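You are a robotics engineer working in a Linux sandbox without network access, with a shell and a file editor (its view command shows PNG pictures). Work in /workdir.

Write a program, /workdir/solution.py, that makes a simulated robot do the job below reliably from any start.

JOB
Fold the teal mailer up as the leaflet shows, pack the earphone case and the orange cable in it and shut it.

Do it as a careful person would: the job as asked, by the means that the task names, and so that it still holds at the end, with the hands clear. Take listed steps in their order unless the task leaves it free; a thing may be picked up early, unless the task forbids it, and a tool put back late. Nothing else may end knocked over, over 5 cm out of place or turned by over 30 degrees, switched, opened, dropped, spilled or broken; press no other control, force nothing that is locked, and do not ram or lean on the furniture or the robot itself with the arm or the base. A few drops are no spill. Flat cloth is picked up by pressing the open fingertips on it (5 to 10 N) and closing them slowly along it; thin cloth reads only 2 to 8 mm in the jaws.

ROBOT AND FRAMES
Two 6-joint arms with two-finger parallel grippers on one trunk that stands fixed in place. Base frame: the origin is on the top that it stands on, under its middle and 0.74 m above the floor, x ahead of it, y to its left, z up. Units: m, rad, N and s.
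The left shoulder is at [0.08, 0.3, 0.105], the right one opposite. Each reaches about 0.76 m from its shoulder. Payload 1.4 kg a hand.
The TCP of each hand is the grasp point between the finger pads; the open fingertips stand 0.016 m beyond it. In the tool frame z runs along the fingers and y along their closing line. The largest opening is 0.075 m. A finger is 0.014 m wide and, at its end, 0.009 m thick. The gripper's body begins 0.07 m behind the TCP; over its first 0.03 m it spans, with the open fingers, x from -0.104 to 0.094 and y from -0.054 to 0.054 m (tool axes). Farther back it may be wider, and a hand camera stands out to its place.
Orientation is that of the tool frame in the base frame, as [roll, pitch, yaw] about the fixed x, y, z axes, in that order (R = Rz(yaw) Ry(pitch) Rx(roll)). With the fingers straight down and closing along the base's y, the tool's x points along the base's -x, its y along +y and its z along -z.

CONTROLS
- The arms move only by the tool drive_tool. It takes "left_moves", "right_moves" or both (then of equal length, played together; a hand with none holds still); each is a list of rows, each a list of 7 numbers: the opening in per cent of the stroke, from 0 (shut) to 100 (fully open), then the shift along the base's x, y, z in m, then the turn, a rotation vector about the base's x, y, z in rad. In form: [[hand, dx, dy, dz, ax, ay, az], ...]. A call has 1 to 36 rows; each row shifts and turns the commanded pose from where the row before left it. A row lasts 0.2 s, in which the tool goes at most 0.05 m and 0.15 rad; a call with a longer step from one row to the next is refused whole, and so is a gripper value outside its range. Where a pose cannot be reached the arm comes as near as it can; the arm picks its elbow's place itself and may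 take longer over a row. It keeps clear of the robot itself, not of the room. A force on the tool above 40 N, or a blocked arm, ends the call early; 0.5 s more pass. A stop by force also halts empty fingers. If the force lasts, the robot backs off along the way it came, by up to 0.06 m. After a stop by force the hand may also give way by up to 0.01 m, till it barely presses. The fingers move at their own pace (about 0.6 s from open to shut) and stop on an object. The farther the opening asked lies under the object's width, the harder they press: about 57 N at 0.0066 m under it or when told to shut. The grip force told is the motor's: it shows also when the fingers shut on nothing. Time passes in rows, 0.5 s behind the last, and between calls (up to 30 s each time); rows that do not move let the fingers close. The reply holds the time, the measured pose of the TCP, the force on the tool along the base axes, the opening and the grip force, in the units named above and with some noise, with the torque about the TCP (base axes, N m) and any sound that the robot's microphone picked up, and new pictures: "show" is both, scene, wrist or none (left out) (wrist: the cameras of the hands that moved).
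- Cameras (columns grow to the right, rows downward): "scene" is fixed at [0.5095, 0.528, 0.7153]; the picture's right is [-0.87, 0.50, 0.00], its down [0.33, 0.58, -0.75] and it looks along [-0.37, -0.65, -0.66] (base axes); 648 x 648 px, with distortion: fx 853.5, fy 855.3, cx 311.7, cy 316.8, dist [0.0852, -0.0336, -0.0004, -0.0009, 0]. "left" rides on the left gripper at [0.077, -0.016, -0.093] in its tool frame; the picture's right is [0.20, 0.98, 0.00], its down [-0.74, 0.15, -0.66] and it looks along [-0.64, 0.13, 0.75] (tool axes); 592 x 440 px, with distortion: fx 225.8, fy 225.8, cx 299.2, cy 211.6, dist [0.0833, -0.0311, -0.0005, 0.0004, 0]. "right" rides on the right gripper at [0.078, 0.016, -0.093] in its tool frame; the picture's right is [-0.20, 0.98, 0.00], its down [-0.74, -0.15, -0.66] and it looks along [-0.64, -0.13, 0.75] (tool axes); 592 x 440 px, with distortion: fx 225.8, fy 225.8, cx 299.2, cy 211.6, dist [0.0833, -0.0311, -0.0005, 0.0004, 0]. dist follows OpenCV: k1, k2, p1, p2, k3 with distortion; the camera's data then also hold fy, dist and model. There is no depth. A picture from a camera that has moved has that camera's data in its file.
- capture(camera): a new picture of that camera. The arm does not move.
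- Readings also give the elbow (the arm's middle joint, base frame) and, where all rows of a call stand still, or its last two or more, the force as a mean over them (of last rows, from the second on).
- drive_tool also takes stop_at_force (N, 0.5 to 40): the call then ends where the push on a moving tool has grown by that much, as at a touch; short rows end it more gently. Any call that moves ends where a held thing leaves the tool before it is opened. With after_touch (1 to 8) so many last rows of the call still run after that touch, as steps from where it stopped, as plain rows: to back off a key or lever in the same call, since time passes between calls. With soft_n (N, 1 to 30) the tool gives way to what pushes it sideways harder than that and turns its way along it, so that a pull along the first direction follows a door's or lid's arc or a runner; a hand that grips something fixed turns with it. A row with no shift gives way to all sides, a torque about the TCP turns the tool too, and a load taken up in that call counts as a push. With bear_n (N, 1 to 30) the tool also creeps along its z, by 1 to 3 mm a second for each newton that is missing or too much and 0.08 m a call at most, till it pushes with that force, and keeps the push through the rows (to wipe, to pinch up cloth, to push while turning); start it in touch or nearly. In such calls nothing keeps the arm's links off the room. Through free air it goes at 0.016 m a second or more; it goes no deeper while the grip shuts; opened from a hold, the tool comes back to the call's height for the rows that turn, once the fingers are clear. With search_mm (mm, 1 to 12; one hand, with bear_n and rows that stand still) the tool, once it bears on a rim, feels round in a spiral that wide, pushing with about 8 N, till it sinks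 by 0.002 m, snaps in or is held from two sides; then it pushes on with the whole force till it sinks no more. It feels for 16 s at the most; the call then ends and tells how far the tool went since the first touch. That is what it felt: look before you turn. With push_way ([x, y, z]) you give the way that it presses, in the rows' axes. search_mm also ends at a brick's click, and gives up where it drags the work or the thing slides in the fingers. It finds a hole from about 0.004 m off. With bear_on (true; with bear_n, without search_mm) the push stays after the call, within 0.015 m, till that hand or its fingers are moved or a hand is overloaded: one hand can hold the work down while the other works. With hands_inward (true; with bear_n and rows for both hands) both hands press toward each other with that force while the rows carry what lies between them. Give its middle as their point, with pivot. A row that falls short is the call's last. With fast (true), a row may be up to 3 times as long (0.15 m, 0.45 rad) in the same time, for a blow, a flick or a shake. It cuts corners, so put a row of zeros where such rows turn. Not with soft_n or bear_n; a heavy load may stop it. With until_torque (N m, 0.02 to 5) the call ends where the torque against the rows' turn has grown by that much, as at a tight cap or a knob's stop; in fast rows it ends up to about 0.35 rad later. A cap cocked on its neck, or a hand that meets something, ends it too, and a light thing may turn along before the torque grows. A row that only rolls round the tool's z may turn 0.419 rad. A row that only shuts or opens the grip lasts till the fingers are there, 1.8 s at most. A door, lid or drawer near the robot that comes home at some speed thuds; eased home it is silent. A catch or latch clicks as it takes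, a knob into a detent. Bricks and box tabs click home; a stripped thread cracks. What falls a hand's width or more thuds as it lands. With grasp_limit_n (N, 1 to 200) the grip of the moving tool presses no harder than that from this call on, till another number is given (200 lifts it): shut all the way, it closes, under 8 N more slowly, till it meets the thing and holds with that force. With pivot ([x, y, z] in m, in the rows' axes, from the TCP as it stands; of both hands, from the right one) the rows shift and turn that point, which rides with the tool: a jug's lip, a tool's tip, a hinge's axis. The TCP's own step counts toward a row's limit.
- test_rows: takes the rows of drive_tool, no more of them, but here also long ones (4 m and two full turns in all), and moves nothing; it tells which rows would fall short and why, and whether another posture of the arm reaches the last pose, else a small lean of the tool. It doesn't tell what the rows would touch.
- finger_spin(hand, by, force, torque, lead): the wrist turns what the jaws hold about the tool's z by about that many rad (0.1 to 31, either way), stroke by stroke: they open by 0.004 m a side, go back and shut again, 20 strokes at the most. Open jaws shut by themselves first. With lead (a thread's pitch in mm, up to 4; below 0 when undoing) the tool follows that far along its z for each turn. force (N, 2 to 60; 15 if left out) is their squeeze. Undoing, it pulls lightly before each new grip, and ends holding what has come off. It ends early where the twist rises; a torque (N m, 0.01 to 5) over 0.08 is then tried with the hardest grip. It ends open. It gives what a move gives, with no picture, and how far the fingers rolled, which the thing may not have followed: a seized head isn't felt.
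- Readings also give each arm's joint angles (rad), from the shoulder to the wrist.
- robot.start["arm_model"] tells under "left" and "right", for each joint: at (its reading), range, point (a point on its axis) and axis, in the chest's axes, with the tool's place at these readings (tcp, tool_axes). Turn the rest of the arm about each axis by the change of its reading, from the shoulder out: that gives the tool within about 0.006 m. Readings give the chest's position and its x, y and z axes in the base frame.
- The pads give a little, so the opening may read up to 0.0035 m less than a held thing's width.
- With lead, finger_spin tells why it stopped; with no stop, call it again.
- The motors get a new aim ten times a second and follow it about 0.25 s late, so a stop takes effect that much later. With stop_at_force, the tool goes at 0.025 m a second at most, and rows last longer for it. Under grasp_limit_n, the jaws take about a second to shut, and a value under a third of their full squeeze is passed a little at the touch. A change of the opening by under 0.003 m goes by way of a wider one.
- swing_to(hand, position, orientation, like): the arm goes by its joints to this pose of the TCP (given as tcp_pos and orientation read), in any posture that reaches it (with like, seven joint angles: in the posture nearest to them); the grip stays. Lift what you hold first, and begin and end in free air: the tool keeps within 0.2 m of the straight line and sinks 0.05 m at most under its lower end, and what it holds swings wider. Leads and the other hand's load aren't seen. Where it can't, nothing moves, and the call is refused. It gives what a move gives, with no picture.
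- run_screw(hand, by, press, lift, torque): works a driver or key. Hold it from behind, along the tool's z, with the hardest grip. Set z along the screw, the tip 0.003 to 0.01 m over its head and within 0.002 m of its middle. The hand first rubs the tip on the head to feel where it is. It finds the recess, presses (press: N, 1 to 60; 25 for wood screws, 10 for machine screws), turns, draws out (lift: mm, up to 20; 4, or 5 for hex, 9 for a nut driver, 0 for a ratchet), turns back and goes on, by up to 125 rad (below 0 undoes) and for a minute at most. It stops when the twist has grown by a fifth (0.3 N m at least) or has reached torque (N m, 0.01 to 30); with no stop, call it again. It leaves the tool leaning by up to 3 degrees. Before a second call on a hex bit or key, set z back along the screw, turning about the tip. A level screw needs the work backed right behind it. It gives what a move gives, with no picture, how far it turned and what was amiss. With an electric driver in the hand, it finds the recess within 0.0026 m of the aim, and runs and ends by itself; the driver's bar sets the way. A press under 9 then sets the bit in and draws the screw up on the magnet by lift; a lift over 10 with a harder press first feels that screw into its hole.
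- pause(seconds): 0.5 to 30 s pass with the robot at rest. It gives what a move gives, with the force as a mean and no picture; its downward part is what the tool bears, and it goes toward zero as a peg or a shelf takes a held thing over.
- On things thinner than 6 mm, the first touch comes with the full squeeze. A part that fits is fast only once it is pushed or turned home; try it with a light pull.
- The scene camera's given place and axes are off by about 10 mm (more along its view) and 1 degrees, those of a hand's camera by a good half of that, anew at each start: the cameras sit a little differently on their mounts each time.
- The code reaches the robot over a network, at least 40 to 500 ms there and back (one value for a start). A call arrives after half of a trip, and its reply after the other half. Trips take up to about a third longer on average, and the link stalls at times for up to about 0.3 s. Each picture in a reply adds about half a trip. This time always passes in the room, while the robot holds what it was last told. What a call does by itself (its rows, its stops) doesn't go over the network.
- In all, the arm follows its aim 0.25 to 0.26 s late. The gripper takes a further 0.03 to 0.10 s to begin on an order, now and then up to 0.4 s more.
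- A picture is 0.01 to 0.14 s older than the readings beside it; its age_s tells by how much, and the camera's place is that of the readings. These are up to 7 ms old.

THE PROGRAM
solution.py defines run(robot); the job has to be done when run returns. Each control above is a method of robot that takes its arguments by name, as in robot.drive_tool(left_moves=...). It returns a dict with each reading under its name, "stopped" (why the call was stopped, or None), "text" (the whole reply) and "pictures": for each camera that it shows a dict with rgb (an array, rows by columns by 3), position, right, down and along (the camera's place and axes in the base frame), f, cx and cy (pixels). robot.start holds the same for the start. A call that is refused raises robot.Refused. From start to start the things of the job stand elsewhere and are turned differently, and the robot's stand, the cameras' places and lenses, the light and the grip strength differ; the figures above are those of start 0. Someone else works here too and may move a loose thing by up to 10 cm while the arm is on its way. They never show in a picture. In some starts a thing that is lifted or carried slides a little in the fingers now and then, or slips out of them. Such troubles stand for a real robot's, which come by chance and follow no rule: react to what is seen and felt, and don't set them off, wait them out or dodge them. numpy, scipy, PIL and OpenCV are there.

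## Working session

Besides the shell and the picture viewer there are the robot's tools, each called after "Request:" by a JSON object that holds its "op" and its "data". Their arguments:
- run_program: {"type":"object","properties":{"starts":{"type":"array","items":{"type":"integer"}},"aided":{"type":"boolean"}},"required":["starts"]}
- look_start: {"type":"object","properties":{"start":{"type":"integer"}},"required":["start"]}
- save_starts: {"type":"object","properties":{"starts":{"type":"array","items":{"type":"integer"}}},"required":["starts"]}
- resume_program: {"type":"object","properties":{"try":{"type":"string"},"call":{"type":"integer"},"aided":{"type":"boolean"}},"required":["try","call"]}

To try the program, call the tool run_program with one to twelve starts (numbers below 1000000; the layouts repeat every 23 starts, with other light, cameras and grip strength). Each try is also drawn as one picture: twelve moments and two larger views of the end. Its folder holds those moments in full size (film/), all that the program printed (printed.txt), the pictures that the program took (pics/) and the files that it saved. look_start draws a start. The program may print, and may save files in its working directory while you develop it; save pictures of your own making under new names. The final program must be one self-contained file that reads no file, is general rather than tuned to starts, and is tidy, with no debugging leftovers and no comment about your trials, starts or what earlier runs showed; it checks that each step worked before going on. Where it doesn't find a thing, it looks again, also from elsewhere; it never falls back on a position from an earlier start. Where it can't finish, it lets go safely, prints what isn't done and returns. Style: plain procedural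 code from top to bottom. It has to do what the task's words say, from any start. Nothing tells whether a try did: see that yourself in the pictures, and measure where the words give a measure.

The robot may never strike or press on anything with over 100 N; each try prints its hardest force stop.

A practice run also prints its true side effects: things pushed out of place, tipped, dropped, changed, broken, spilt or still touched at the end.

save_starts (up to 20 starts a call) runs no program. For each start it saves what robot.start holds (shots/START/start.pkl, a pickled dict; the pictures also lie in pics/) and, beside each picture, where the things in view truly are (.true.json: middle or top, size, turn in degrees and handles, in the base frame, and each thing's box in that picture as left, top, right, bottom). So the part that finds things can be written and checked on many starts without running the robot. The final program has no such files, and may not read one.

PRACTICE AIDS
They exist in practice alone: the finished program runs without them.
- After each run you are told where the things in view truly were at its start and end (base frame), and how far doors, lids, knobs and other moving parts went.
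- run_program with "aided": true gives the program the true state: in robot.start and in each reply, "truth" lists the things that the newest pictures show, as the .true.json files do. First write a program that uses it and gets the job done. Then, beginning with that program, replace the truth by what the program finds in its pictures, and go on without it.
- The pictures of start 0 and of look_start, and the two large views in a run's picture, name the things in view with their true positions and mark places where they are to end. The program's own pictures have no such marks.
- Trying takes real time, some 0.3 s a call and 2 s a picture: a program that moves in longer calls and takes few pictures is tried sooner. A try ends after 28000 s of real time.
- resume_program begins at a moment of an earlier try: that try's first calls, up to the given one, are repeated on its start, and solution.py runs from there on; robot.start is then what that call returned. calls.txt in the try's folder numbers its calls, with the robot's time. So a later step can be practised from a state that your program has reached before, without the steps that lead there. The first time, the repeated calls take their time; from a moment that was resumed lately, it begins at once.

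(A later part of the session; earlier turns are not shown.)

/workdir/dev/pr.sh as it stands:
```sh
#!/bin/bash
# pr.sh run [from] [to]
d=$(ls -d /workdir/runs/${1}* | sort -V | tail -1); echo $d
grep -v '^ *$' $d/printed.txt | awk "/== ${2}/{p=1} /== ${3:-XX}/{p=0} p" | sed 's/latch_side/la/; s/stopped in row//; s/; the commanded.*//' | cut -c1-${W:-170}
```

```bash
cd /workdir && cat src/e_close.py src/y_run.py
```

```text
# ---------------------------------------------------------------- packing

ROOM = {'earphone case': (54, 66), 'orange cable': (54, 79)}  # the wings come down deepest in front, by the case


def overshoot(thing, seen):
    """How far the thing reaches out of the space that the wings and the tuck flap leave in the box."""
    corners = (CUBE * SIZES[thing] / 2) @ turn(Z, seen[2]).T + [*seen[:2], 0]
    return (np.abs(in_mailer(corners)[:, :2] - [-4, 0]) - ROOM[thing]).max()


def in_box(s, u, v, share, z, width=0):
    """The hand on its way down to (u, v); toward the back wall it leans, to keep off the lid."""
    return at(s, (4 + share * (u - 4), v, z), turn(Y, share * np.interp(u, (-26, 13), (13, -2))) @ lean(90, 0, -90), width)


def lower(s, u, v, z, width):
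    move(in_box(s, u, v, 0.7, 50, width), in_box(s, u, v, 1, 32, width), slow(in_box(s, u, v, 1, z, width), 8), speed=15)


def lift_out(s, u, v, z, width, grip):
    move(lasting(in_box(s, u, v, 1, z, width), 5), in_box(s, u, v, 1, 32, width), in_box(s, u, v, 0.7, 50, width),
         in_box(s, u, v, 0.2, 90, width), speed=15, grasp_limit_n=grip)


def fetch(thing, seen):
    """Bring the thing from the table to over the box; returns the hand that has it."""
    s = 1 if seen[1] > S['place'][1] else -1
    move(aside(-s), aside(s))
    seen, against, rotation = pick_up(thing, s)
    if against:
        put_aside(s, against, rotation)
        raise Trouble(f'the {thing} had to be laid handier first')
    try:
        move(at(s, (-70, 300, 75), lean(90, 0, -80)), at(s, (0, 250, 75), lean(90, 0, -80)) | watch(-s), speed=30)
        look()
        check_hold(thing, s)
        move(at(s, (4, 190, 90), lean(90, 0, -90)) | aside(-s), peer(s, 0), speed=30)
    except Trouble:
        if holds(thing, s):
            move(at(s, (0, 250, 90), lean(90, 0, -80)), speed=20)
            put_down(s, seen, rotation)
        raise
    return s


def pack(thing, u, v, z):
    """Lay the thing on the mailer's bottom, its length along v; the fingertips go down to z."""
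    S['views'] = []
    seen = find(thing)
    if overshoot(thing, seen) > 25:
        s = fetch(thing, seen)
    else:
        s, (u_now, v_now, _) = 1, in_mailer([*seen[:2], 0])
        move(watch(s), peer(s))
        if overshoot(thing, seen) < 0:
            return move(watch(s))
        grip = np.clip(u_now, -30, 16), np.clip(v_now, -20, 50), 6
        lower(s, *grip, SIZES[thing][1] + 12)
        lift_out(s, *grip, 0, 30)
    check_hold(thing, s)
    width = read_width(s) + 8
    move(in_box(s, u, v, 0.2, 90))
    lower(s, u, v, z, 0)
    lift_out(s, u, v, z, width, 200)
    move(peer(s))
    S['views'] = take(s)
    seen = spot(thing, S['views'])
    move(both(watch))
    look()
    require(seen is not None and overshoot(thing, seen) < 3, f'the {thing} does not lie well in the box')


# ---------------------------------------------------------------- the lid

PINCH = (24, 16, 11, 7, 4, 0, 0)  # the openings by which the jaws shut on a wing


def on_lid(up, v, off=-1.5, lid=0):
    return on('lid', -119.2 - up, v, off, back=88, lid=lid)[0]


def crease(moment, degrees, arm):
    """The force that bends a fresh crease, which yields at this moment (N m)."""
    return 1000 * moment * np.interp(degrees, (-5, 12, 45, 90, 150), (0, 0.9, 1, 1.2, 1.5)) / arm


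def lid_grip(s, push=(0, 0, 0), width=0, v=62, up=42, ahead=0):
    return sideways(s, on_lid(up, v) + ahead * X, width, push=push)


def wing_grip(s, push=(0, 0, 0), width=0):
    """The jaws pinch wing and lid near their crease; farther in, the tall fingers would bar the tuck flap."""
    return sideways(s, on_lid(44, 63, -3), width, tilt=70, push=push)


def holding(s, push=(0, 0, 0)):
    """A step in which the shut hand stays where it is and pushes."""
    return {s: (S['goal'][s][0], 0, mailer_frame(S['place'])[:3, :3] @ push)}


def grip_lid(s):
    """Come from the side with the lid and its wing between the jaws, and set the lid upright in shutting them."""
    rims = [on('wing', -176, v, back=angle('back'), lid=angle('lid'), wing=angle('wing', s))[0] for v in (82, 135)]
    ahead = np.mean(rims, 0)[0] - on_lid(57, 0)[0]
    move(lid_grip(s, width=OPEN, v=165, up=75, ahead=ahead), slow(lid_grip(s, width=OPEN, ahead=ahead), 20),
         *shutting(lambda width: lid_grip(s, width=width, ahead=ahead * width / 50)))
    require(read_width(s) > 1.2, 'the lid is not in the jaws')


def release_lid(s):
    move(*[lid_grip(s, width=width) for width in (8, 16, 26, 40)], lid_grip(s, width=40, v=165, up=75))


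def on_wing(s, hold, degrees, arm=38, up=54, off=3, load=1):
    """The front finger folds the wing and the rear one comes up behind the lid. If the other hand
    holds the lid, hold gives its step, and it pushes back."""
    point, way = on('wing', -119.2 - up, 82 + arm, off, back=88, wing=degrees)
    push = way * crease(0.09, degrees, arm) * load
    point = point + (6 * push[0] - 1.5 * push[1]) * X
    thick = np.interp(degrees, (70, 110), (9, 0))
    width = np.clip(point[0] - thick - on_lid(up, 0, 0)[0] + min(22, (150 - degrees) * 0.6), 0, OPEN)
    step = sideways(s, point, width, width / 2 + thick, 0, np.interp(degrees, (75, 135), (61, 70)), push=push)
    return step | hold(-s, push * [-1, 1, 0]) if hold else step


def fold_wing(s, hold):
    """Fold the wing onto the lid and pinch it there, while the other hand holds the lid."""
    move(sideways(s, (-85, 170, 130), 0, 9), on_wing(s, hold, -20, off=10))
    move(*[on_wing(s, hold, degrees) for degrees in (0, 12, 30)], speed=10)
    for pose in ((50,), (70,), (90,), (110, 33, 52), (130, 28, 49, 3, 0.4)):
        move(on_wing(s, hold, *pose), speed=10)
    move(*[wing_grip(s, width=width) | hold(-s) for width in PINCH], speed=12)


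def pinch_wings():
    """Pinch both wings to the lid at once; they stand square to it already."""
    move(both(sideways, (-45, 170, 130), 60), slow(both(on_wing, None, 70, 38, 54, 3, 0), 20))
    for pose in ((90, 38, 54, 3, 0), (110, 33, 52, 3, 0.6), (130, 28, 49, 3, 0.4)):
        move(both(on_wing, None, *pose), speed=10)
    move(*[both(wing_grip, (0, 0, 0), width) for width in PINCH], speed=12)


def release_wing(s):
    def behind(width, v, up=42):
        return sideways(s, on_lid(up, v, 0), width, 2 - width / 2, 0, np.interp(v, (60, 110), (70, 60)))

    move(behind(12, 62), behind(25, 63), behind(40, 68), behind(52, 80), behind(55, 105, 48), behind(55, 160, 75), speed=20)
    S['angles'][index('wing', s)] = min(angle('wing', s), 103)


def break_tuck(s, effort):
    """Push the tuck flap over, while the other hand holds the lid; returns whether it has stayed bent.
    Its crease may need a greater effort until it first gives."""
    def fold(degrees):
        point, way = on('tuck', -275, 5, np.interp(degrees, (0, 90), (1, 4)), back=88, lid=2, tuck=degrees)
        push = way * crease(0.22, degrees, 42)
        load = np.interp(degrees, (10, 38, 62, 86), (1, effort, effort, 1))
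        return sideways(s, point + push[0] * X, 0, 9, -10, push=load * push) | holding(-s, load * push * [-1, 0, 0])

    def far_enough():
        return fingertips(s)[2, 3] < 178

    take_stock(-s)
    rest = holding(-s)
    move(sideways(s, (-82, 160, 205), 0, 9, -10), sideways(s, (-82, 5, 218), 0, 9, -10))
    insist(*map(fold, (0, 10, 20, 30, 38, 46, 54, 62, 70, 78, 86, 94, 100)), until=far_enough)
    went = fingertips(s)[2, 3] < 186
    move(sideways(s, (-28, 8, 202), 0, 9, -10) | rest, sideways(s, (-48, 15, 222), 0, 9, -10),
         sideways(s, (-50, 30, 235), 0, 9, -10), speed=12)
    move(sideways(s, (-40, 170, 200), OPEN), profile(s, -15))
    look(tuck=45 if went else 15)
    return angle('tuck') > 32


def corner(s, lid, tuck, push, slack=0, arm=34):
    """The front pad's edge lies on the tuck flap and the rear pad's, but for the slack, on the lid."""
    front = on('tuck', -229 - arm, 5, back=88, lid=lid, tuck=tuck)[0]
    behind, inward = on('lid', -195, 5, back=88, lid=lid)
    across, _, up = turn(Y, lid - 36).T
    width = min(OPEN, (front - behind) @ inward / (across @ inward) + slack)
    return sideways(s, front + 6 * up, width, width / 2, lid - 36, push=push)


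def way_to_corner(s):
    return [sideways(s, (-40, 170, 205), 60, 30, -20), sideways(s, (-45, 30, 238), 60, 30, -34)]


def take_corner(s):
    """Press the tuck flap down until the jaws have the lid's corner between them."""
    def fold(degrees, slack=18, arm=42):
        return corner(s, 2, degrees, -Z * np.interp(degrees, (45, 100), (0, 5)), slack, arm)

    try:
        move(*way_to_corner(s), fold(25))
        insist(*map(fold, (45, 58, 70, 82, 92, 101)), fold(103, 10, 39), fold(104, 2, 36))
        move(lasting(corner(s, 2, 106, -7 * Z), 3))
        release_wing(-s)
        move(lasting(corner(s, 2, 114, -6 * Z), 4) | profile(-s))
        look(tuck=112, wing=103, lid=8)
        require(angle('tuck') > 98, 'the tuck flap is not held in')
        require(min(angle('wing', 1), angle('wing', -1)) > 80, 'a wing of the lid stands out')
    except Trouble:
        move(*[slow(fold(degrees), 10) for degrees in (92, 70, 45, 25)], *way_to_corner(s)[::-1], speed=25)
        S['angles'][index('tuck')] = min(angle('tuck'), 60)
        raise


def profile(s, u=15):
    """A pose from which the hand's camera sees the lid and its tuck flap edge on."""
    return sideways(s, (u, 170, 150), OPEN, tilt=55)


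def on_top(s, lid, up, width, roll, force):
    """The rear finger presses on the lid."""
    return sideways(s, on_lid(up, 5, 4, lid), width, -width / 2 - 2, roll, push=(0, 0, -force))


def swing_lid(s):
    """Swing the lid down with the tuck flap held in, bearing down on it so that the box stays put."""
    for lid in (8, 16, 26, 36, 46, 54, 62, 69, 76):
        forward, _, outward = turn(Y, lid - 2).T
        move(lasting(corner(s, lid, 114, forward - np.interp(lid, (15, 45, 70), (5.5, 3, 2)) * outward), 2), speed=12)
    look(lid=76, tuck=100)
    move(lasting(on_top(s, 77, 76, 52, 25, 3), 4))
    move(lasting(on_top(s, 80, 70, 56, 5, 3), 3), lasting(on_top(s, 85, 66, 58, -8, 4), 3))


def above_lid(s):
    return [slow(sideways(s, (7, 5, 78), 60, -32, -15), 10), sideways(s, (20, 12, 150), 60, -32, tilt=50)]


def press_lid(s):
    """Press the lid home, and keep it there while its crease sets."""
    for force in (8, 14, 20):
        move(on_top(s, 92, 64, 60, -15, force), speed=8)
        if down := fingertips(s)[2, 3] < 81:
            break
    wait(8)
    move(*above_lid(s))
    move(both(watch))
    look(lid=94, tuck=86)
    require(down and angle('back') + angle('lid') > 166, 'the lid is not down')
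    require(angle('tuck') > 68 and min(angle('wing', 1), angle('wing', -1)) > 55, 'a flap of the lid is not inside')


def fold_wings():
    """Fold both wings in; the right hand then holds the lid by its wing."""
    require(angle('lid') < 25, 'the lid does not stand open')
    if angle('wing', -1) > 65:
        pinch_wings()
        carry(working_place(), lambda: both(wing_grip))
    else:
        grip_lid(-1)
        check_unmoved()
        carry(working_place(), lambda: lid_grip(-1) | profile(1))
        look()
        fold_wing(1, lid_grip)
        release_lid(-1)
        fold_wing(-1, wing_grip)
    release_wing(1)
    move(profile(1))
    S['angles'][index('wing', -1)] = 170
    look(side=1, wing=100)
    require(angle('wing') > 75, "the lid's wing stands out")


def close_lid():
    if angle('lid') > 60:
        move(*above_lid(1)[::-1])
        return press_lid(1)
    try:
        fold_wings()
        require(any(break_tuck(1, effort) for effort in (1.3, 2.3)), 'the tuck flap does not bend')
        take_corner(1)
    except Trouble:
        for s in (1, -1):
            if 1.2 < read_width(s) < 12:
                release_wing(s)
        raise
    swing_lid(1)
    press_lid(1)


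# ---------------------------------------------------------------- the job

JOB = [('finding the mailer', find_blank),
       ('clearing the way', park_case),
       ("laying the mailer at the table's edge", calibrate_at_edge),
       ('lifting the lid', lift_lid),
       ('raising the back wall', raise_back),
       ('raising the front wall', raise_front),
       ('setting the back wall upright', set_back),
       ('folding in the left ears', fold_ears, 1),
       ('folding in the right ears', fold_ears, -1),
       ('rolling the left wall', roll_side, 1),
       ('rolling the right wall', roll_side, -1),
       ('squaring the box', centre),
       ('packing the earphone case', pack, 'earphone case', 13, 26, 6),
       ('packing the orange cable', pack, 'orange cable', -26, 14, 17),
       ('shutting the lid', close_lid)]


def regroup():
    """After a setback: take the hands away and see afresh how things stand."""
    withdraw()
    S['views'] = take(1, -1, 0)
    if 'edge' in S:
        survey(S['views'])
        if S['edge'] - S['place'][0] < 60 or angle('back') > 30:
            move(both(watch))
            look()


def attempt(words, step, *arguments):
    """Whether the step works out within a few tries."""
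    for setbacks in range(5):
        try:
            if setbacks:
                regroup()
            settle()
            step(*arguments)
            return True
        except Trouble as trouble:
            print(f'Trouble in {words}: {trouble}')
    return False


def run(robot):
    begin(robot)
    for number, step in enumerate(JOB):
        if not attempt(*step):
            with suppress(Trouble):
                withdraw()
            print('Not done:', ', '.join(words for words, *_ in JOB[number:]))
            return
    move(both(aside))
    print('The mailer is folded, packed and shut.')
```

```bash
cd /workdir && cat src/d_steps.py
```

```text
# ---------------------------------------------------------------- poses and moves that the steps share

def both(pose, *args):
    return pose(1, *args) | pose(-1, *args)


def watch(s):
    return at(s, (22, 172, 125), lean(90, 15, -90), OPEN)


def aside(s):
    return goal(s, (260, s * max(290, 260 + s * S['place'][1]), 140), lean(90 * s, 5, -70 * s), OPEN)


def ready(s, width=0):
    return at(s, (0, 200, 100), lean(90, 45, -50), width)


def along_wall(s, point, tilt, pitch, gap, width=None, push=(0, 0, 0)):
    """Jaws across a side wall; the inner pad's tip goes to the point while they are gap apart."""
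    return at(s, point, turn(X, -tilt) @ turn(Y, pitch) @ DOWN, gap if width is None else width, -gap / 2, push)


def sideways(s, point, width, pad=0, roll=0, tilt=61, toward=90, push=(0, 0, 0)):
    """The hand comes from the side with its jaws along u."""
    return at(s, point, turn(Y, roll) @ lean(toward, tilt, toward - 180), width, pad, push)


def spring(stiffness, degrees, arm):
    """The force that holds a crease of this stiffness (N m per rad) at an angle, at this arm."""
    return 1000 * stiffness * np.radians(0.46 * degrees + 5) * np.clip(degrees / 20, 0, 1) / arm


def press_down(pose, force, above=25):
    """Hold the card to the table; pose(z, force) gives the hand."""
    move(pose(above), slow(pose(2), 8), slow(pose(2, force), 8))


def push_home(s, step):
    """Push ever harder, until the fingertips have come to the step's goal."""
    pose, width, push = step[s]
    for share in (0.4, 0.7, 1, 1.3, 1.6):
        move(step | {s: (pose, width, share * push)}, speed=12)
        if (pose[:3, 3] - fingertips(s)[:3, 3]) @ push < 2 * np.linalg.norm(push):
            break


def shutting(pose):
    """Steps that shut the jaws gently; pose(width) gives the hand."""
    return [lasting(pose(34), 2)] + [pose(width) for width in (27, 21, 16, 11, 7, 4, 0, 0)]


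def carry(target, hands, parts=5):
    """Slide the mailer to a new place; hands() gives the poses that hold it."""
    start, steps = S['place'], []
    for share in np.arange(1, parts + 1) / parts:
        S['place'] = start + share * (np.array(target) - start)
        steps.append(hands())
    move(*steps, speed=10)


def working_place(y=0, yaw=0, x=305):
    return np.array([min(x, S['edge'] - 18), y, yaw])


def in_mailer(point):
    return carried(np.linalg.inv(mailer_frame(S['place'])), point)


def front_grip(s, width=0, z=22, v=None, u=57.5, force=0, against=0):
    return at(s, (u, S['hold'] if v is None else v, z), lean(82, 37, -90), width, push=(-against, 0, -force))


def check_unmoved():
    last = S['place']
    look()
    require(np.abs(S['place'] - last).max() < 15, 'the mailer has been moved')


def grip_front(s):
    """Take the front wall in the jaws, and bring the mailer back if it lies far out of the way."""
    S['hold'] = 45
    move(front_grip(s, OPEN, 115, 160), front_grip(s, OPEN, 95, 90), front_grip(s, OPEN, 85))
    check_unmoved()
    move(slow(front_grip(s, OPEN), 20), *shutting(lambda width: front_grip(s, width)))
    look(front=86)
    u, v, z = in_mailer(fingertips(s)[:3, 3])
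    require(read_width(s) > 1.2 and abs(u - 60) < 12 and z < 40, 'the front wall is not in the jaws')
    S['hold'] = s * v
    if (np.abs(S['place'] - working_place()) > (80, 65, 25)).any():
        move(aside(-s))
        carry(working_place(), lambda: front_grip(s))
        move(watch(-s))
        look()


def release_front(s):
    move(slow(front_grip(s), 12), *[front_grip(s, width) for width in (8, 15, 22, 30)],
         front_grip(s, 30, 90), front_grip(s, 30, 100, 130, 40))


def withdraw():
    """Let go, draw the hands back along their fingers and bring them aside."""
    def back(s, far, up):
        pose = poses[s]
        return goal(s, pose[:3, 3] - far * pose[:3, 2] + up * Z, pose[:3, :3], min(OPEN, widths[s] + 25))

    def outward(s):
        u, v, z = in_mailer(fingertips(s)[:3, 3])
        return at(s, (np.clip(u, -60, 40), max(s * v, 210), max(z, 110)), lean(90, 40, -60), min(OPEN, widths[s] + 25))

    for s in (1, -1):
        take_stock(s)
    poses, widths = {s: fingertips(s) for s in (1, -1)}, {s: read_width(s) for s in (1, -1)}
    busy = [s for s in (1, -1) if np.abs(in_mailer(poses[s][:3, 3])[1]) < 240 or poses[s][2, 3] < 60]
    for s in sorted(busy, key=lambda s: 1.2 < widths[s] < 8):  # a hand that holds the card lets go last
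        with suppress(Trouble):
            move(lasting(back(s, 0, 0), 4), back(s, 40, 3), back(s, 65, 25), speed=15, grasp_limit_n=200)
    for s in busy:
        with suppress(Trouble):
            move(outward(s), speed=25)
    move(both(aside), speed=25)


# ---------------------------------------------------------------- getting ready

def calibrate(postures, views):
    """Learn the errors of the joints and cameras from views of the flat blank."""
    for posture in postures:
        move(posture)
        views = views + take(1, -1)
    known = {key: S[key] for key in ('errors', 'certainty')}
    S['angles'] = np.zeros(len(KEYS))
    search(views[:3], S['place'], (15, 15, 6), (15, 15, 6))
    if fit(views, np.zeros(len(KEYS)), (45, 35, 25, 18, 12, 8, 5, 4, 4), learn=True) < 0.8:
        S.update(known)
        raise Trouble('the views of the flat mailer do not agree')
    S['edge_views'] += views
    front, left = (table_edge(S['edge_views'], axis) for axis in (0, 1))
    require(front < 500, "the table's front edge is not in sight")
    S.update({'edge': front, 'left edge': left})
    S['views'] = views
    for s in (1, -1):
        take_stock(s)


def find_blank():
    S.update(place=np.array([250., 0, 0]), edge_views=[])
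    move(both(lambda s: at(s, (0, 290, 150), lean(90, 5, -80), OPEN)))
    views = take(1, -1, 0)
    search(views, (220, -40, 0), (120, 220, 56), (20, 20, 8))
    found = S['place']
    S['place'] = np.array([max(found[0], 250), np.clip(found[1], -130, 100), 0])
    postures = [both(lambda s: at(s, (0, 160, 110), lean(90, 10, -70), OPEN)),
                both(lambda s: at(s, (10, 150, 90), lean(90, 35, -40), OPEN)),
                both(lambda s: at(s, (-10, 110, 100), DOWN, OPEN))]
    S['place'] = found
    calibrate(postures, views)


def peer(s, width=OPEN):
    """A pose from which the hand's camera sees into the box."""
    return at(s, (4, 25, 90), lean(90, 0, -90), width)


def find(thing):
    """Where the thing lies; the hands look round for it if need be."""
    def far(x, y):
        return [both(lambda s: goal(s, (x, s * y, 140), lean(90 * s, 5, -70 * s), OPEN))]

    tour = [far(260, 290), far(260, 420), far(300, 500), far(270, 220)]
    if len(S['latched']) == 2:
        tour.append([watch(1), peer(1)])
    while (seen := spot(thing, S['views'])) is None or seen[3] < 0.4:
        require(tour, f'the {thing} is not in sight')
        move(*tour.pop(0))
        S['views'] = take(1, -1, 0)
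    return seen


def meets_mailer(pose):
    """Whether the gripper's body would touch a part of the mailer that stands up."""
    rim = carried(folded(S['angles'], S['place'])[0][RIM_PANEL], RIM)
    x, y, z = carried(np.linalg.inv(pose), rim[rim[:, 2] > 30]).T
    return ((np.abs(x) < np.minimum(115, 25 - z)) & (np.abs(y) < 62) & (-135 < z) & (z < 0)).any()


def reachable(s, steps):
    """Whether the hand can take these poses without meeting its limits, the robot or the mailer."""
    rows, q, last = [], S['posture'][s], S['sent'][s]
    for step in steps:
        pose = step[s][0]
        q = inverse(s, pose, q)
        tips, asked = forward(s, q)[0], command(s, q, np.zeros(3))
        if meets_mailer(pose) or np.linalg.norm((tips - pose)[:3, 3]) > 2 or np.linalg.norm(turn_between(tips, pose)) > 0.05:
            return False
        rows.append([100., *map(float, (asked[:3, 3] - last[:3, 3]) / 1000), *map(float, turn_between(last, asked))])
        last = asked
    return 'every row is in reach' in S['robot'].test_rows(**{NAME[s] + '_moves': rows})['text']


def over(s, place, rotation, z, width=OPEN):
    """The hand at height z over a thing, on a way in that leans half as much as the fingers."""
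    way = Z - rotation[:, 2]
    return goal(s, np.r_[place[:2], 10] + (z - 10) * way / way[2], rotation, width)


def choose_grip(thing, s, seen):
    """The hand's turn against the thing's length, and its rotation, for the first grip that it can take
    with room to spare: across the thing or, if that fits between the jaws, along it."""
    to_base = S['arm'][s]['points'][0, :2] - seen[:2]
    nearer = seen[:2] + 14 * to_base / np.linalg.norm(to_base)
    for against, near in [(0, -50 * s), (90, 0)][:1 + (SIZES[thing][0] < OPEN)]:
        yaw = (seen[2] + against - near + 90) % 180 - 90 + near
        for rotation in (lean(yaw, tilt, yaw) for tilt in (0, 12, 25, 38, -12, -25, -38)):
            if reachable(s, [over(s, seen, rotation, z) for z in (70, 35, 4)] + [over(s, nearer, rotation, 2)]):
                return against, rotation
    raise Trouble('no grip is in reach')


def pick_up(thing, s):
    """Take the thing with hand s; returns where it lay, the grip's turn and the hand's rotation."""
    seen = find(thing)
    for _ in range(4):
        against, rotation = choose_grip(thing, s, seen)
        move(over(s, seen, rotation, 70))
        last, S['views'] = seen, take(s)
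        seen = find(thing)
        if np.hypot(*(seen - last)[:2]) < 6 and abs((seen[2] - last[2] + 90) % 180 - 90) < 8:
            break
    else:
        raise Trouble(f'the {thing} does not lie still')
    move(over(s, seen, rotation, 30), slow(over(s, seen, rotation, 4), 10))
    move(lasting(over(s, seen, rotation, 4, 0), 5), grasp_limit_n=30)
    move(over(s, seen, rotation, 70, 0), speed=20)
    check_hold(thing, s)
    return seen, against, rotation


def holds(thing, s):
    return read_width(s) > 0.35 * SIZES[thing][1]


def check_hold(thing, s):
    require(holds(thing, s), f'the {thing} is not in the hand')


def put_down(s, place, rotation):
    move(over(s, place, rotation, 70, 0), over(s, place, rotation, 20, 0), slow(over(s, place, rotation, 3, 0), 8), speed=30)
    move(lasting(over(s, place, rotation, 3), 4), slow(over(s, place, rotation, 70), 20), grasp_limit_n=200)


def put_aside(s, against, rotation):
    """Set the held thing down where the mailer does not pass and the hand can take it across."""
    heading = np.degrees(np.arctan2(-rotation[1, 0], -rotation[0, 0]))
    put_down(s, (228, 305 * s), turn(Z, s * (against - 80) - heading) @ rotation)
    S['views'] = take(s)


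def park_case():
    def parked(x, y, yaw, _):
        return y < 0 or (x > 190 and y > 275 and abs(yaw % 180 - 90) < 30)

    if not parked(*find('earphone case')):
        put_aside(1, *pick_up('earphone case', 1)[1:])
        require(parked(*find('earphone case')), "the earphone case lies in the mailer's way")


def drag(route):
    """Take the blank by the rims of its front ears and slide it from place to place."""
    def beside(v, z):
        return both(lambda s: at(s, (82, v, z), tilts[s]))

    def skimming(s, v):
        """The finger barely touches the table, and dips once it is past the edge."""
        past = carried(mailer_frame(S['place']), np.array([82., s * v, 0]))[0] - S['edge']
        return at(s, (82, v, max(floors[s] - np.interp(past, (38, 54), (2.5, 7)), -12)), tilts[s])

    def clear_of_shoulder(s):
        u, v = [82, 168] - in_mailer(S['arm'][s]['points'][0])[:2] * [1, s]
        return lean(np.degrees(np.arctan2(v, u)), np.interp(np.hypot(u, v), (130, 190, 420, 500), (25, 0, 0, -18)), 0)

    for _ in range(4):
        last, tilts = S['place'], {s: clear_of_shoulder(s) for s in (1, -1)}
        move(beside(168, 70))
        look()
        if np.abs(S['place'] - last).max() < 10:
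            break
    move(beside(168, 25), slow(beside(168, -12), 8))
    floors = {s: fingertips(s)[2, 3] for s in (1, -1)}
    move(beside(168, 4), both(skimming, 160), both(skimming, 132), speed=8)
    if abs(np.linalg.norm((fingertips(1) - fingertips(-1))[:3, 3]) - 298) < 14:
        for target in route:
            carry(target + 0.04 * (target - S['place']) * X, lambda: both(skimming, 132))
    move(both(skimming, 170), beside(170, 70), speed=20)
    look()


def way_to_edge():
    """The places at which the blank lies with its front wall over the table's edge. A short table needs three: the lid
    only comes up well ahead of the trunk, the side flap has to get round the case, and the right hand needs room."""
    x = S['edge']
    return np.array([(x - 17, 32, 0)] if x > 338 else [(349, 32, 0), (343, 138, 0), (x - 12, 138, 0)])


def bring_to(route):
    for _ in range(4):
        if (np.abs(S['place'] - route[-1]) < (6, 14, 3.5)).all():
            return
        drag(route[np.abs(route - S['place'])[:, 1].argmin():])
    raise Trouble("the mailer does not come to the table's edge")


def calibrate_at_edge():
    bring_to(way_to_edge()[:1])
    calibrate([both(lambda s: at(s, (-40, 110, 110), DOWN, OPEN)),
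               both(lambda s: along_wall(s, (0, 110, 70), 30, 22, 50)),
               both(lambda s: at(s, (-30, 200, 70), lean(90, 50, -30), OPEN)),
               both(lambda s: at(s, (0, 150, 60), lean(90, 37, -90), OPEN)),
               both(ready, OPEN)], S['views'][-3:])
    move(both(watch))


# ---------------------------------------------------------------- the front and back walls

def across_lid(point, tilt, roll, push=(0, 0, 0), toward=90):
    """The right hand, wide open, with the pad of its lower finger at the point."""
    return at(-1, point, lean(toward, tilt, toward - 90 + roll), OPEN, 37, push)


def under_lid(degrees, arm, v, tilt, roll, off, stiffness=0.5):
    point, way = on('back', -56.5 - arm, v, off, back=degrees)
    return across_lid(point, tilt, roll, way * spring(stiffness, degrees, arm))


def beside_lid(degrees):
    """The way by which the right hand comes to the half raised lid."""
    return [across_lid((-20, 210, 100), 40, 30, toward=92),
            *[under_lid(degrees, 108, v, 66, 0.85 * degrees + 3, 12, 0) for v in (170, 92)]]


def lift_lid():
    """Tip the blank on the table's edge, slip a finger under the lid's wing and lift the lid half way."""
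    def lever(z):
        return at(1, (104, 60, z), lean(150, 15, -30))

    def anchor(z, force=0):
        return at(1, (-46 if overhangs else 0, 0, z), lean(46 if overhangs else 54, 46, -90), push=(0, 0, -force))

    bring_to(way_to_edge()[:1])
    ledge = S['edge'] + 20 - S['place'][0]
    overhangs = len(way_to_edge()) > 1  # then the blank is held close to the back crease, which leaves the lid less room
    rest = 44 if overhangs else 52
    move(lever(70) | ready(-1, OPEN), lever(25) | across_lid((-90, 165, 70), 30, 0),
         across_lid((-160, 155, 35), 62, 10), across_lid((-168, 155, 12), 66, 10))
    move(lever(-0.29 * (104 - ledge)), speed=6)
    move(across_lid((-170, 105, 12), 66, 10), speed=15)
    move(slow(lever(25), 8), anchor(45))
    press_down(anchor, 23)
    farther = [] if overhangs else [under_lid(105, 102, 88, 66, 75, -8), under_lid(85, 105, 90, 66, 68, -5, 0.3)]
    move(under_lid(20, 112, 98, 66, 20, 4), under_lid(40, 110, 95, 66, 38, 1), under_lid(62, 108, 92, 66, 55, -2),
         under_lid(85, 105, 90, 66, 68, -5), *farther, under_lid(62, 108, 90, 66, 55, -2, 0), *beside_lid(rest)[:0:-1], speed=15)
    move(beside_lid(rest)[0], slow(anchor(4), 15), anchor(30), both(ready), both(watch))
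    look(back=rest)
    require(angle('back') > 30, 'the lid has not come up')


def raise_back():
    """Swing the lid far over, so that the back wall stays up."""
    def anchor(z, force=0):
        return at(1, (14, 112, z), lean(88, 54, 0), push=(0, 0, -force))

    bring_to(way_to_edge())
    way_in = beside_lid(angle('back'))
    move(ready(1) | ready(-1, OPEN), anchor(25) | way_in[0], way_in[1], slow(way_in[2], 20))
    press_down(anchor, 25)
    move(under_lid(62, 108, 84, 66, 55, -2, 0.2), under_lid(85, 105, 80, 66, 68, -5), under_lid(105, 102, 74, 66, 75, -8),
         under_lid(122, 100, 70, 64, 78, -9), under_lid(138, 98, 70, 60, 80, -10), under_lid(152, 98, 70, 56, 80, -10), speed=15)
    move(under_lid(122, 100, 72, 64, 78, -5, 0.2), under_lid(100, 102, 76, 66, 75, -2, 0), under_lid(85, 105, 80, 66, 68, 3, 0),
         *beside_lid(76)[:0:-1], speed=12)
    move(way_in[0], slow(anchor(4), 15), anchor(30), both(ready), both(watch))
    look(back=72)
    require(angle('back') > 60, 'the back wall has not come up')


def raise_front():
    def anchor(z, force=0):
        return at(1, (-15, -15, z), lean(92, 30, -90), push=(0, 0, -force))

    def fold(degrees, toward, tilt, arm, off, stiffness=0.45):
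        point, way = on('front', 56.5 + arm, np.interp(degrees, (0, 30, 90), (70, 62, 35)), off, front=degrees)
        return at(-1, point, lean(toward, tilt, np.interp(degrees, (0, 60), (18, 0))), push=way * spring(stiffness, degrees, arm))

    move(at(-1, (100, 150, 70), lean(100, 35, 0)) | at(1, (30, 100, 40), lean(92, 42, -45)),
         at(1, (10, 40, 30), lean(92, 33, -82)), at(-1, (138, 72, 20), lean(88, 60, 18)) | anchor(25))
    press_down(anchor, 19)
    move(at(-1, (136, 70, -30), lean(88, 60, 18)), at(-1, (110, 70, -30), lean(82, 61, 18)), speed=15)
    move(fold(0, 82, 61, 54, 20), fold(30, 81, 61, 52, 12), fold(60, 79, 61, 50, 8), fold(90, 76, 58, 50, 8),
         fold(115, 74, 54, 48, 8), fold(135, 75, 50, 48, 7), fold(155, 77, 48, 50, 6, 0.5), speed=12)
    push_home(-1, fold(164, 77, 48, 50, 4, 0.8))
    wait(10)
    move(fold(135, 80, 47, 48, 9, 0), fold(110, 80, 47, 48, 11, 0), fold(85, 80, 47, 48, 13, 0),
         fold(80, 80, 47, 95, 13, 0), speed=15)
    move(slow(anchor(4), 15), anchor(40), at(1, (0, 60, 85), lean(90, 34, -85)),
         at(1, (0, 150, 95), lean(90, 45, -50)) | at(-1, (20, 200, 100), lean(95, 45, -30)), both(watch))
    look(front=90, front_ear=-20)
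    require(angle('front') > 78, 'the front wall has not come up')


def set_back():
    """Bend the back wall far over by itself, so that it stays upright."""
    def anchor(z, force=0, v=122):
        return at(1, (-2, v, z), lean(90, 54, 0), push=(0, 0, -force))

    def fold(degrees, toward, tilt, off, stiffness=0.45):
        point, way = on('back', -104.5, 60, off, back=degrees)
        return at(-1, point, lean(toward, tilt, -90), push=way * spring(stiffness, degrees, 48))

    move(both(ready), anchor(70, v=150) | at(-1, (-85, 200, 70), lean(125, 58, -70)),
         anchor(25) | at(-1, (-98, 165, 42), lean(148, 62, -90)))
    press_down(anchor, 24)
    move(at(-1, (-98, 60, 42), lean(150, 62, -90)), speed=25)
    move(fold(72, 150, 62, 8, 0), fold(90, 145, 56, 8, 0.1), fold(108, 140, 48, 8, 0.2), fold(125, 135, 38, 7, 0.3),
         fold(140, 130, 30, 6), fold(155, 125, 25, 5, 0.55), fold(172, 122, 22, 5, 0.6), speed=12)
    wait(10)
    move(fold(135, 130, 32, 7, 0), fold(110, 140, 48, 9, 0), fold(85, 145, 56, 11, 0),
         at(-1, (-88, 60, 46), lean(145, 58, -90)), speed=15)
    move(at(-1, (-88, 170, 48), lean(140, 58, -90)), at(-1, (-40, 210, 100), lean(100, 45, -50)), speed=25)
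    move(slow(anchor(4), 15), anchor(30), both(ready), both(watch))
    look(back=95, back_ear=-35, lid=0, front=72)
    require(angle('back') > 84, 'the back wall does not stand upright')


# ---------------------------------------------------------------- the ears

def fold_back_ear(s):
    def fold(degrees, off=8, stiffness=0.08, back=86):
        point, way = on('back ear', -78, 128, off, back=back, back_ear=degrees)
        return at(s, point, lean(90, 55, -10), push=way * spring(stiffness, degrees, 38))

    move(at(s, (-30, 190, 70), lean(90, 50, -30)), at(s, (-80, 168, 40), lean(90, 55, -10)),
         at(s, (-104, 158, 26), lean(90, 55, -10)), at(s, (-106, 124, 23), lean(90, 55, -10)))
    move(fold(-35, 14), fold(-10, 12), fold(25, 11), fold(60), fold(90), fold(115), fold(138), speed=12)
    push_home(s, fold(164, 2, 0.1, 80))
    wait(8)
    move(fold(140, 8, 0), fold(115, 8, 0), fold(90, 14, 0), at(s, (-20, 160, 50), lean(90, 55, -10)), speed=20)


def fold_front_ear(s):
    def finger(point, push=(0, 0, 0)):
        return at(s, point, lean(90, 39, -90), push=push)

    def fold(degrees, off=9, stiffness=0.07):
        point, way = on('front ear', 78.5, 130, off, front=89, front_ear=degrees)
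        return finger(point, way * spring(stiffness, degrees, 40))

    ahead = max(100, 96 - 0.35 * angle('front_ear', s))
    move(at(s, (10, 165, 90), lean(90, 48, -50)), finger((50, 150, 90)), finger((ahead, 130, 85)), finger((ahead, 127, 22)))
    move(fold(-10, 12), fold(25), fold(60), fold(90), fold(115), fold(135), speed=12)
    push_home(s, fold(150, 7))
    wait(7)
    move(fold(135, 9, 0), fold(115, 9, 0), fold(90, 14, 0), finger((15, 130, 40)), speed=20)
    move(finger((15, 160, 100)))


def fold_ears(s):
    """Fold in the ears of one side that still stand out, while the other hand holds the front wall."""
    grip_front(-s)
    carry(working_place(yaw=-14 * s), lambda: front_grip(-s) | ready(s))
    look()
    if angle('back_ear', s) < 80:
        fold_back_ear(s)
        move(ready(s))
        look(side=s, back=80, back_ear=95)
    if angle('front_ear', s) < 80:
        fold_front_ear(s)
    release_front(-s)
    move(both(watch))
    look(side=s, back=77, back_ear=95, front_ear=95)
    require(min(angle('back_ear', s), angle('front_ear', s)) >= 80, 'an ear still stands out')


# ---------------------------------------------------------------- the side walls

def flatten_wing(s):
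    """Push the lid's wing back out of the side flap's way, while the other hand holds the front wall."""
    def fold(degrees, off, force=0):
        point, way = on('wing', -176, 118, -CARD - off, back=angle('back'), lid=angle('lid'), wing=degrees)
        return sideways(s, point, 0, push=-force * way)

    bent = angle('wing', s)
    move(sideways(s, (-5, 165, 130), 0), slow(fold(bent, 24), 25), slow(fold(0, 8, 1), 8), slow(fold(-14, 6, 2), 8))
    wait(1)
    move(slow(fold(0, 24), 15), sideways(s, (-5, 185, 125), 0), ready(s))


def make_way(s):
    """The back wall must stand nearly upright, so that its ear fits under the side wall's top,
    and yet the lid's wing must stay behind the rising flap."""
    carry(working_place(18 * s, x=320), lambda: front_grip(-s) | at(s, (0, 220, 100), lean(95, 48, -35)))
    look()
    if s < 0 or angle('wing', s) > 12:  # the lid was lifted by its right wing
        flatten_wing(s)
        look(side=s, wing=2, back=84)
    for _ in range(3):
        if 82 < angle('back') < 90 - 0.5 * angle('lid'):
            return
        grip_lid(s)
        release_lid(s)
        move(ready(s))
        look(back=87)
    raise Trouble("the back wall does not stand so that the side wall can be rolled")


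def raise_side(s):
    """Tip the mailer to get a finger under the side flap, stand its outer wall up and bend the rest inward."""
    def finger(v, z):
        return at(s, (2, v, z), lean(90, 58, 0))

    def tipped(degrees):
        rotation = turn(X, -degrees)
        return at(-s, rotation @ [57.5, S['hold'] - 94.5, 22] + 94.5 * Y, rotation @ lean(82, 37, -90))

    def lift(outer, bend, arm, off, tilt, pitch, force, width=0):
        point, way = on('inner', 0, 163.2 + arm, off, outer=outer, top=0.6 * bend, inner=0.4 * bend)
        return along_wall(s, point, tilt, pitch, width, push=way * force)

    move(finger(245, 50), lasting(slow(finger(245, 15) | tipped(10), 12), 8), slow(finger(204, 15), 12))
    move(lasting(front_grip(-s), 5), front_grip(-s, force=14), speed=8)
    for step in (lift(25, 6, 41, 16, 58, 5, 0), lift(45, 8, 37, 10, 58, 10, 1), lift(65, 10, 35, 7, 60, 14, 1)):
        move(step, speed=12)
        if np.linalg.norm((fingertips(s) - step[s][0])[:3, 3]) > 13:
            move(finger(175, 30), finger(184, 9), finger(250, 9), finger(250, 50), speed=8)  # out from under the rim
            raise Trouble('the fingers have caught on the side flap')
    carry(latching_place(s), lambda: lift(65, 10, 35, 7, 60, 14, 1) | front_grip(-s), 8)
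    look(side=s, outer=62, top=5, inner=5)
    require(angle('outer', s) > 40, 'the side flap has not come up')
    move(front_grip(-s, force=14) | lift(68, 10, 35, 6, 60, 20, 1),
         *[lift(68 + width / 12, 10, 35 + width / 25, 6, 60, 22, 1, width) for width in np.linspace(5, OPEN, 11)],
         lift(90, 14, 42, 3, 60, 24, 1.5, OPEN), speed=12)
    move(curl(s, 35, 25, 56, 25, (0, -2, -1), gap=72), curl(s, 55, 42, 48, 26, (0, -2, -2), slack=2),
         curl(s, 72, 55, 40, 28, (0, -1, -3)), speed=12)


def gather_side(s):
    """Stand a side wall up again that has sprung half open."""
    def jaws(v, z):
        return along_wall(s, (-4, v, z), 33, 28, OPEN)

    carry(latching_place(s), lambda: front_grip(-s) | jaws(110, 120), 8)
    look()
    move(jaws(92, 86) | front_grip(-s, force=14), jaws(60, 88), jaws(33, 84), speed=12)


def latching_place(s):
    return working_place(25 * s, 12 * s, 297)


def curl(s, bend, top, tilt, pitch, push, arm=42, u=-8, gap=None, slack=0):
    """The inner pad bends the inner wall, in all by bend, while the outer pad backs the outer wall."""
    point = on('inner', u, 163.2 + arm, outer=90, top=top, inner=bend - top)[0]
    across, slant = 94.8 + slack - point[1], np.radians(tilt)
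    if gap is None:
        gap = across / np.cos(slant) if tilt > 0 else across * np.cos(slant) - (65 - point[2]) * np.sin(slant)
    return lasting(along_wall(s, point, tilt, pitch, min(gap, OPEN), push=push), 2)


def latch_side(s):
    """Roll the inner wall down over the ears and squeeze it against the outer one."""
    def clamp(u, width, force, tilt=-5):
        return along_wall(s, (u, 82 - 0.5 * (tilt + 5), 31), tilt, 20, 14, width, -force * turn(Y, 18) @ Z)

    def curl_down(u):
        move(curl(s, 112, 88, 14, 25, (0, 0, -3), 40, u), curl(s, 125, 95, 7, 23, (0, 0, -4), 38, (u - 15) / 2),
             curl(s, 140, 100, 2, 21, (0, 0, -4), 37, -15))

    clicks = S['clicks']
    move(curl(s, 87, 63, 33, 28, (0, -1, -3), u=-10), speed=12)
    release_front(-s)
    move(watch(-s))
    look(side=s, outer=90, top=68, inner=22)
    require(angle('top', s) + angle('inner', s) > 50, 'the side wall has not bent over')
    move(curl(s, 98, 72, 24, 27, (0, 0, -3), 42, -12))
    curl_down(-13)
    if fingertips(s)[2, 3] > 41:  # stuck on the inner wall: come down anew, nearer to the back
        move(*[curl(s, 105, 80, 18, 26, (0, 0, 0), 42, u) for u in (-8, -20)], speed=10)
        look(side=s, outer=90, top=80, inner=25)
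        curl_down(-18)
    for u in (-15, -19, -23):
        move(curl(s, 152, 100, -2, 20, (0, 0, -4), 36, u), curl(s, 160, 100, -5, 20, (0, 0, -4), 35, u))
        move(*[clamp(u, width, 4) for width in (19, 14, 8, 0, 0, 0)])
        if read_width(s) < 11.5:
            move(lasting(clamp(u, 0, 10, -13), 4))
            move(lasting(clamp(u, 0, 14, -22), 4))
            if S['clicks'] == clicks:
                move(lasting(clamp(u, 0, 20, -12), 5), grasp_limit_n=15)
            move(lasting(clamp(u, 0, 2), 4))
            break
    pose = fingertips(s)
    away = mailer_frame(S['place'])[:3, :3]
    move(lasting(goal(s, pose[:3, 3], pose[:3, :3], 38), 3),
         goal(s, pose[:3, 3] + away @ [14, 5 * s, 45], turn(away[:, 0], -10 * s) @ pose[:3, :3], 38), speed=15,
         grasp_limit_n=200)
    move(watch(s))
    look(side=s, outer=90, top=78, inner=101)


def press_side(s, clicked):
    """Press on the side wall's top till its tabs have clicked into their slots."""
    def on_top(u, z, force=0):
        return along_wall(s, (u, 87, z), 0, 17, 0, push=(0, 0, -force))

    for n, (u, force) in enumerate(((0, 16), (0, 23), (20, 23), (-12, 23))):
        if n and clicked():
            break
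        move(lasting(on_top(u, 80), 4), slow(on_top(u, 68), 10), slow(on_top(u, 66, force), 8))
        low = fingertips(s)[2, 3] < 54
        move(slow(on_top(u, 70), 15), on_top(u, 80))
        require(not low, 'the side wall does not stand')
    move(along_wall(s, (15, 95, 85), 10, 12, 0), watch(s))


def roll_side(s):
    clicks = S.setdefault(('clicks before', s), S['clicks'])
    grip_front(-s)
    make_way(s)
    if angle('top', s) + angle('inner', s) < 50:
        raise_side(s)
    else:
        gather_side(s)
    latch_side(s)
    press_side(s, lambda: S['clicks'] >= clicks + 2)
    require(S['clicks'] > clicks, "the side wall's tabs have not clicked")
    for name, degrees in (('outer', 90), ('top', 84), ('inner', 95), ('back ear', 90), ('front ear', 90)):
        S['angles'][index(name, s)] = degrees
    S['latched'].add(s)
    look()


def centre():
    grip_front(1)
    carry(working_place(), lambda: front_grip(1) | watch(-1))
    release_front(1)
    move(both(watch))
    look()
```

```bash
cd /workdir && W=170 dev/pl.sh 109_start247 edge lift | grep -v REACH | head -60; cat dev/pl.sh
```

```text
/workdir/runs/109_start247
== edge 48 t58
[49] drag:16 l(80,170,69) e(-2,2,-1) w0 r(80,-169,69) e(-2,-1,-1) w0 |   
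[53] LOOK drag:17 156,-101,22 Wr=15 [0.94]
[54] drag:20 l(79,168,-2) e(-3,0,10) w0 r(82,-168,-5) e(0,0,7) w0 |   
[55] drag:22 l(77,166,0) e(-5,34,4) w0 r(82,-147,-4) e(0,-15,4) w0 |   
[56] drag:26 l(82,171,68) e(0,1,-2) w0 r(81,-171,68) e(-1,-1,-2) w0 |   
[60] LOOK drag:27 156,-100,23 Wr=7 [0.94]
[61] drag:16 l(82,169,68) e(0,1,-2) w0 r(82,-170,68) e(0,-2,-2) w0 |   
[65] LOOK drag:17 156,-100,23 Wr=5 [0.94]
[66] drag:20 l(81,168,-1) e(-1,0,11) w0 r(82,-170,-4) e(0,-2,8) w0 |   
[67] drag:22 l(79,165,0) e(-3,33,4) w0 r(83,-147,-4) e(1,-15,3) w0 |   
[68] drag:26 l(83,171,66) e(1,1,-4) w0 r(81,-172,69) e(-1,-2,-1) w0 |   
[72] LOOK drag:27 156,-100,23 Wr=3 [0.94]
[73] drag:16 l(83,169,67) e(1,1,-3) w0 r(81,-172,69) e(-1,-4,-1) w0 |   
[77] LOOK drag:17 156,-100,23 [0.94]
[78] drag:20 l(83,168,-1) e(1,0,11) w0 r(82,-171,-5) e(0,-3,7) w0 |   
[79] drag:22 l(80,165,0) e(-2,33,4) w0 r(83,-147,-4) e(1,-15,3) w0 |   
[80] drag:26 l(83,172,68) e(1,2,-2) w0 r(82,-173,67) e(0,-3,-3) w0 |   
[84] LOOK drag:27 155,-100,23 Wr=2 [0.94]
[85] drag:16 l(84,170,69) e(2,2,-1) w0 r(82,-171,67) e(0,-3,-3) w0 |   
[89] LOOK drag:17 155,-100,23 Wr=2 [0.94]
[90] drag:20 l(83,168,-2) e(1,0,10) w0 r(82,-170,-5) e(0,-2,7) w0 |   
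[91] drag:22 l(81,164,0) e(-1,32,4) w0 r(82,-149,-4) e(0,-17,3) w0 |   
[92] drag:26 l(83,173,66) e(1,3,-4) w0 r(83,-171,66) e(1,-1,-4) w0 |   
[96] LOOK drag:27 155,-100,23  [0.94]
Trouble in laying the mailer at the table's edge: the mailer does not come to the table's edge
[97] withdraw:16 l(83,172,152) e(0,0,-5) w25 |   
[98] withdraw:16 r(84,-172,152) e(1,-1,-3) w25 |   
[99] withdraw:19 l(38,211,152) e(-2,1,0) w25 |   
[100] withdraw:19 r(41,-211,148) e(1,-1,-4) w25 |   
[101] withdraw:20 l(245,320,139) e(-2,1,-1) w75 r(-4,-279,140) e(-1,1,0) w75 |   
[106] drag:16 l(81,170,70) e(-1,2,0) w0 r(80,-169,69) e(-2,-1,-1) w0 |   
[110] LOOK drag:17 155,-100,23 Wr=7 [0.94]
[111] drag:20 l(81,167,-2) e(-1,-1,10) w0 r(83,-168,-4) e(1,0,8) w0 |   
[112] drag:22 l(79,165,0) e(-3,33,4) w0 r(83,-144,-3) e(1,-12,3) w0 |   
[113] carry:6 l(77,144,-9) e(-5,12,0) w0 r(81,-149,-12) e(-1,-17,0) w0 |   
[114] drag:26 l(82,173,66) e(0,3,-4) w0 r(82,-174,66) e(0,-4,-4) w0 |   
[118] LOOK drag:27 343,25,4 EFr=-2 F=-3 Wl=2 Wr=3 [0.95]
[119] drag:16 l(82,171,68) e(0,3,-2) w0 r(83,-172,67) e(1,-4,-3) w0 |   
[123] LOOK drag:17 343,25,4 EFr=-2 F=-3 Wl=3 Wr=3 [0.95]
[124] drag:20 l(81,169,-10) e(-1,1,2) w0 r(82,-170,-12) e(0,-2,0) w0 |   
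[125] drag:22 l(79,145,-12) e(-3,13,0) w0 r(82,-146,-13) e(0,-14,-1) w0 |   
[126] carry:6 l(78,144,-12) e(-4,12,0) w0 r(81,-148,-16) e(-1,-16,-4) w0 |   
[127] drag:26 l(81,173,65) e(-1,3,-5) w0 r(81,-175,64) e(-1,-5,-6) w0 |   
[131] LOOK drag:27 345,32,0 EFr=-2 F=-3 Wl=5 [0.95]
[132] calibrate:3 l(-39,109,109) e(1,-1,-1) w75 r(-37,-110,109) e(3,0,-1) w75 |   
[136] calibrate:3 l(-1,133,57) e(-1,1,0) w50 r(0,-136,57) e(0,-4,0) w50 |   
[140] calibrate:3 l(-30,200,67) e(0,0,-3) w75 r(-30,-202,68) e(0,-2,-2) w75 |   
[144] calibrate:3 l(-2,151,58) e(-2,1,-2) w75 r(-2,-152,57) e(-2,-2,-3) w75 |   
[148] calibrate:3 l(-2,200,98) e(-2,0,-2) w75 r(-1,-204,98) e(-1,-4,-2) w75 |   
FIT 0.95
CAL [346.4  28.4   0.1] None edge 325.35999999999996 [ 1.1  0.2 -0.6 -2.7  0.6 -0.8] [-1.  -0.4  0.9 -1.4 -0.3 -2.1] [-7.  -2.6  4.5 -0.1 -0.3  0.3]
[152] calibrate_at_edge:7 l(21,172,123) e(-1,0,-2) w75 r(22,-175,124) e(0,-3,-1) w75 |   
#!/bin/bash
/workdir/dev/pr.sh "$@" | sed -E 's/ (C[lr]|E[BF][lr]|I[lr]|O[lr])=[0-9]+//g'
```

```bash
cd /workdir && W=200 dev/pl.sh 109_start234 close | grep -v REACH | sed -n '1,200p' | grep -n -A14 -B12 "blocked" | head -90; cat dev/ed.py
```

```text
"""exec me; then f('d'); rep(a,b); saved at once"""
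import glob
def f(x):
    global P,T
    P=x if '/' in x else glob.glob(f'/workdir/src/{x}_*.py')[0]; T=open(P).read()
def rep(a,b,n=1):
    global T
    assert T.count(a)>=1,('missing',a)
    assert n is None or T.count(a)==n,('count',T.count(a),a)
    T=T.replace(a,b); open(P,'w').write(T)
def between(a,b,new):
    global T
    i=T.index(a); j=T.index(b,i+1) if b else len(T); T=T[:i]+new+T[j:]; open(P,'w').write(T)
```

```bash
cd /workdir && ls runs | grep -E "^10[5-9]_" | tr '\n' ' '; echo; grep -l "blocked" runs/10[5-9]_*/printed.txt | while read f; do echo $f; grep -n "blocked" $f | cut -c1-200; done
```

```text
105_start110 106_start115 106_start116 106_start120 106_start123 106_start126 106_start128 106_start129 106_start130 106_start131 106_start133 106_start134 106_start155 107_start199 107_start200 107_start201 107_start202 107_start203 107_start204 107_start205 107_start206 107_start207 107_start208 107_start209 107_start210 108_start211 108_start212 108_start213 108_start214 108_start215 108_start216 108_start217 108_start218 108_start219 108_start220 108_start221 108_start224 109_start225 109_start226 109_start227 109_start228 109_start229 109_start230 109_start231 109_start232 109_start233 109_start234 109_start235 109_start247 
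runs/107_start201/printed.txt
1:Trouble in shutting the lid: stopped in row 5 (left hand): the arm was blocked; the commanded pose is now the measured one
runs/108_start217/printed.txt
370:   STOP stopped in row 4 (left hand): the arm was blocked; the commanded pose is now the measured one
runs/109_start234/printed.txt
312:   STOP stopped in row 3 (left hand): the arm was blocked; the commanded pose is now the measured one
```

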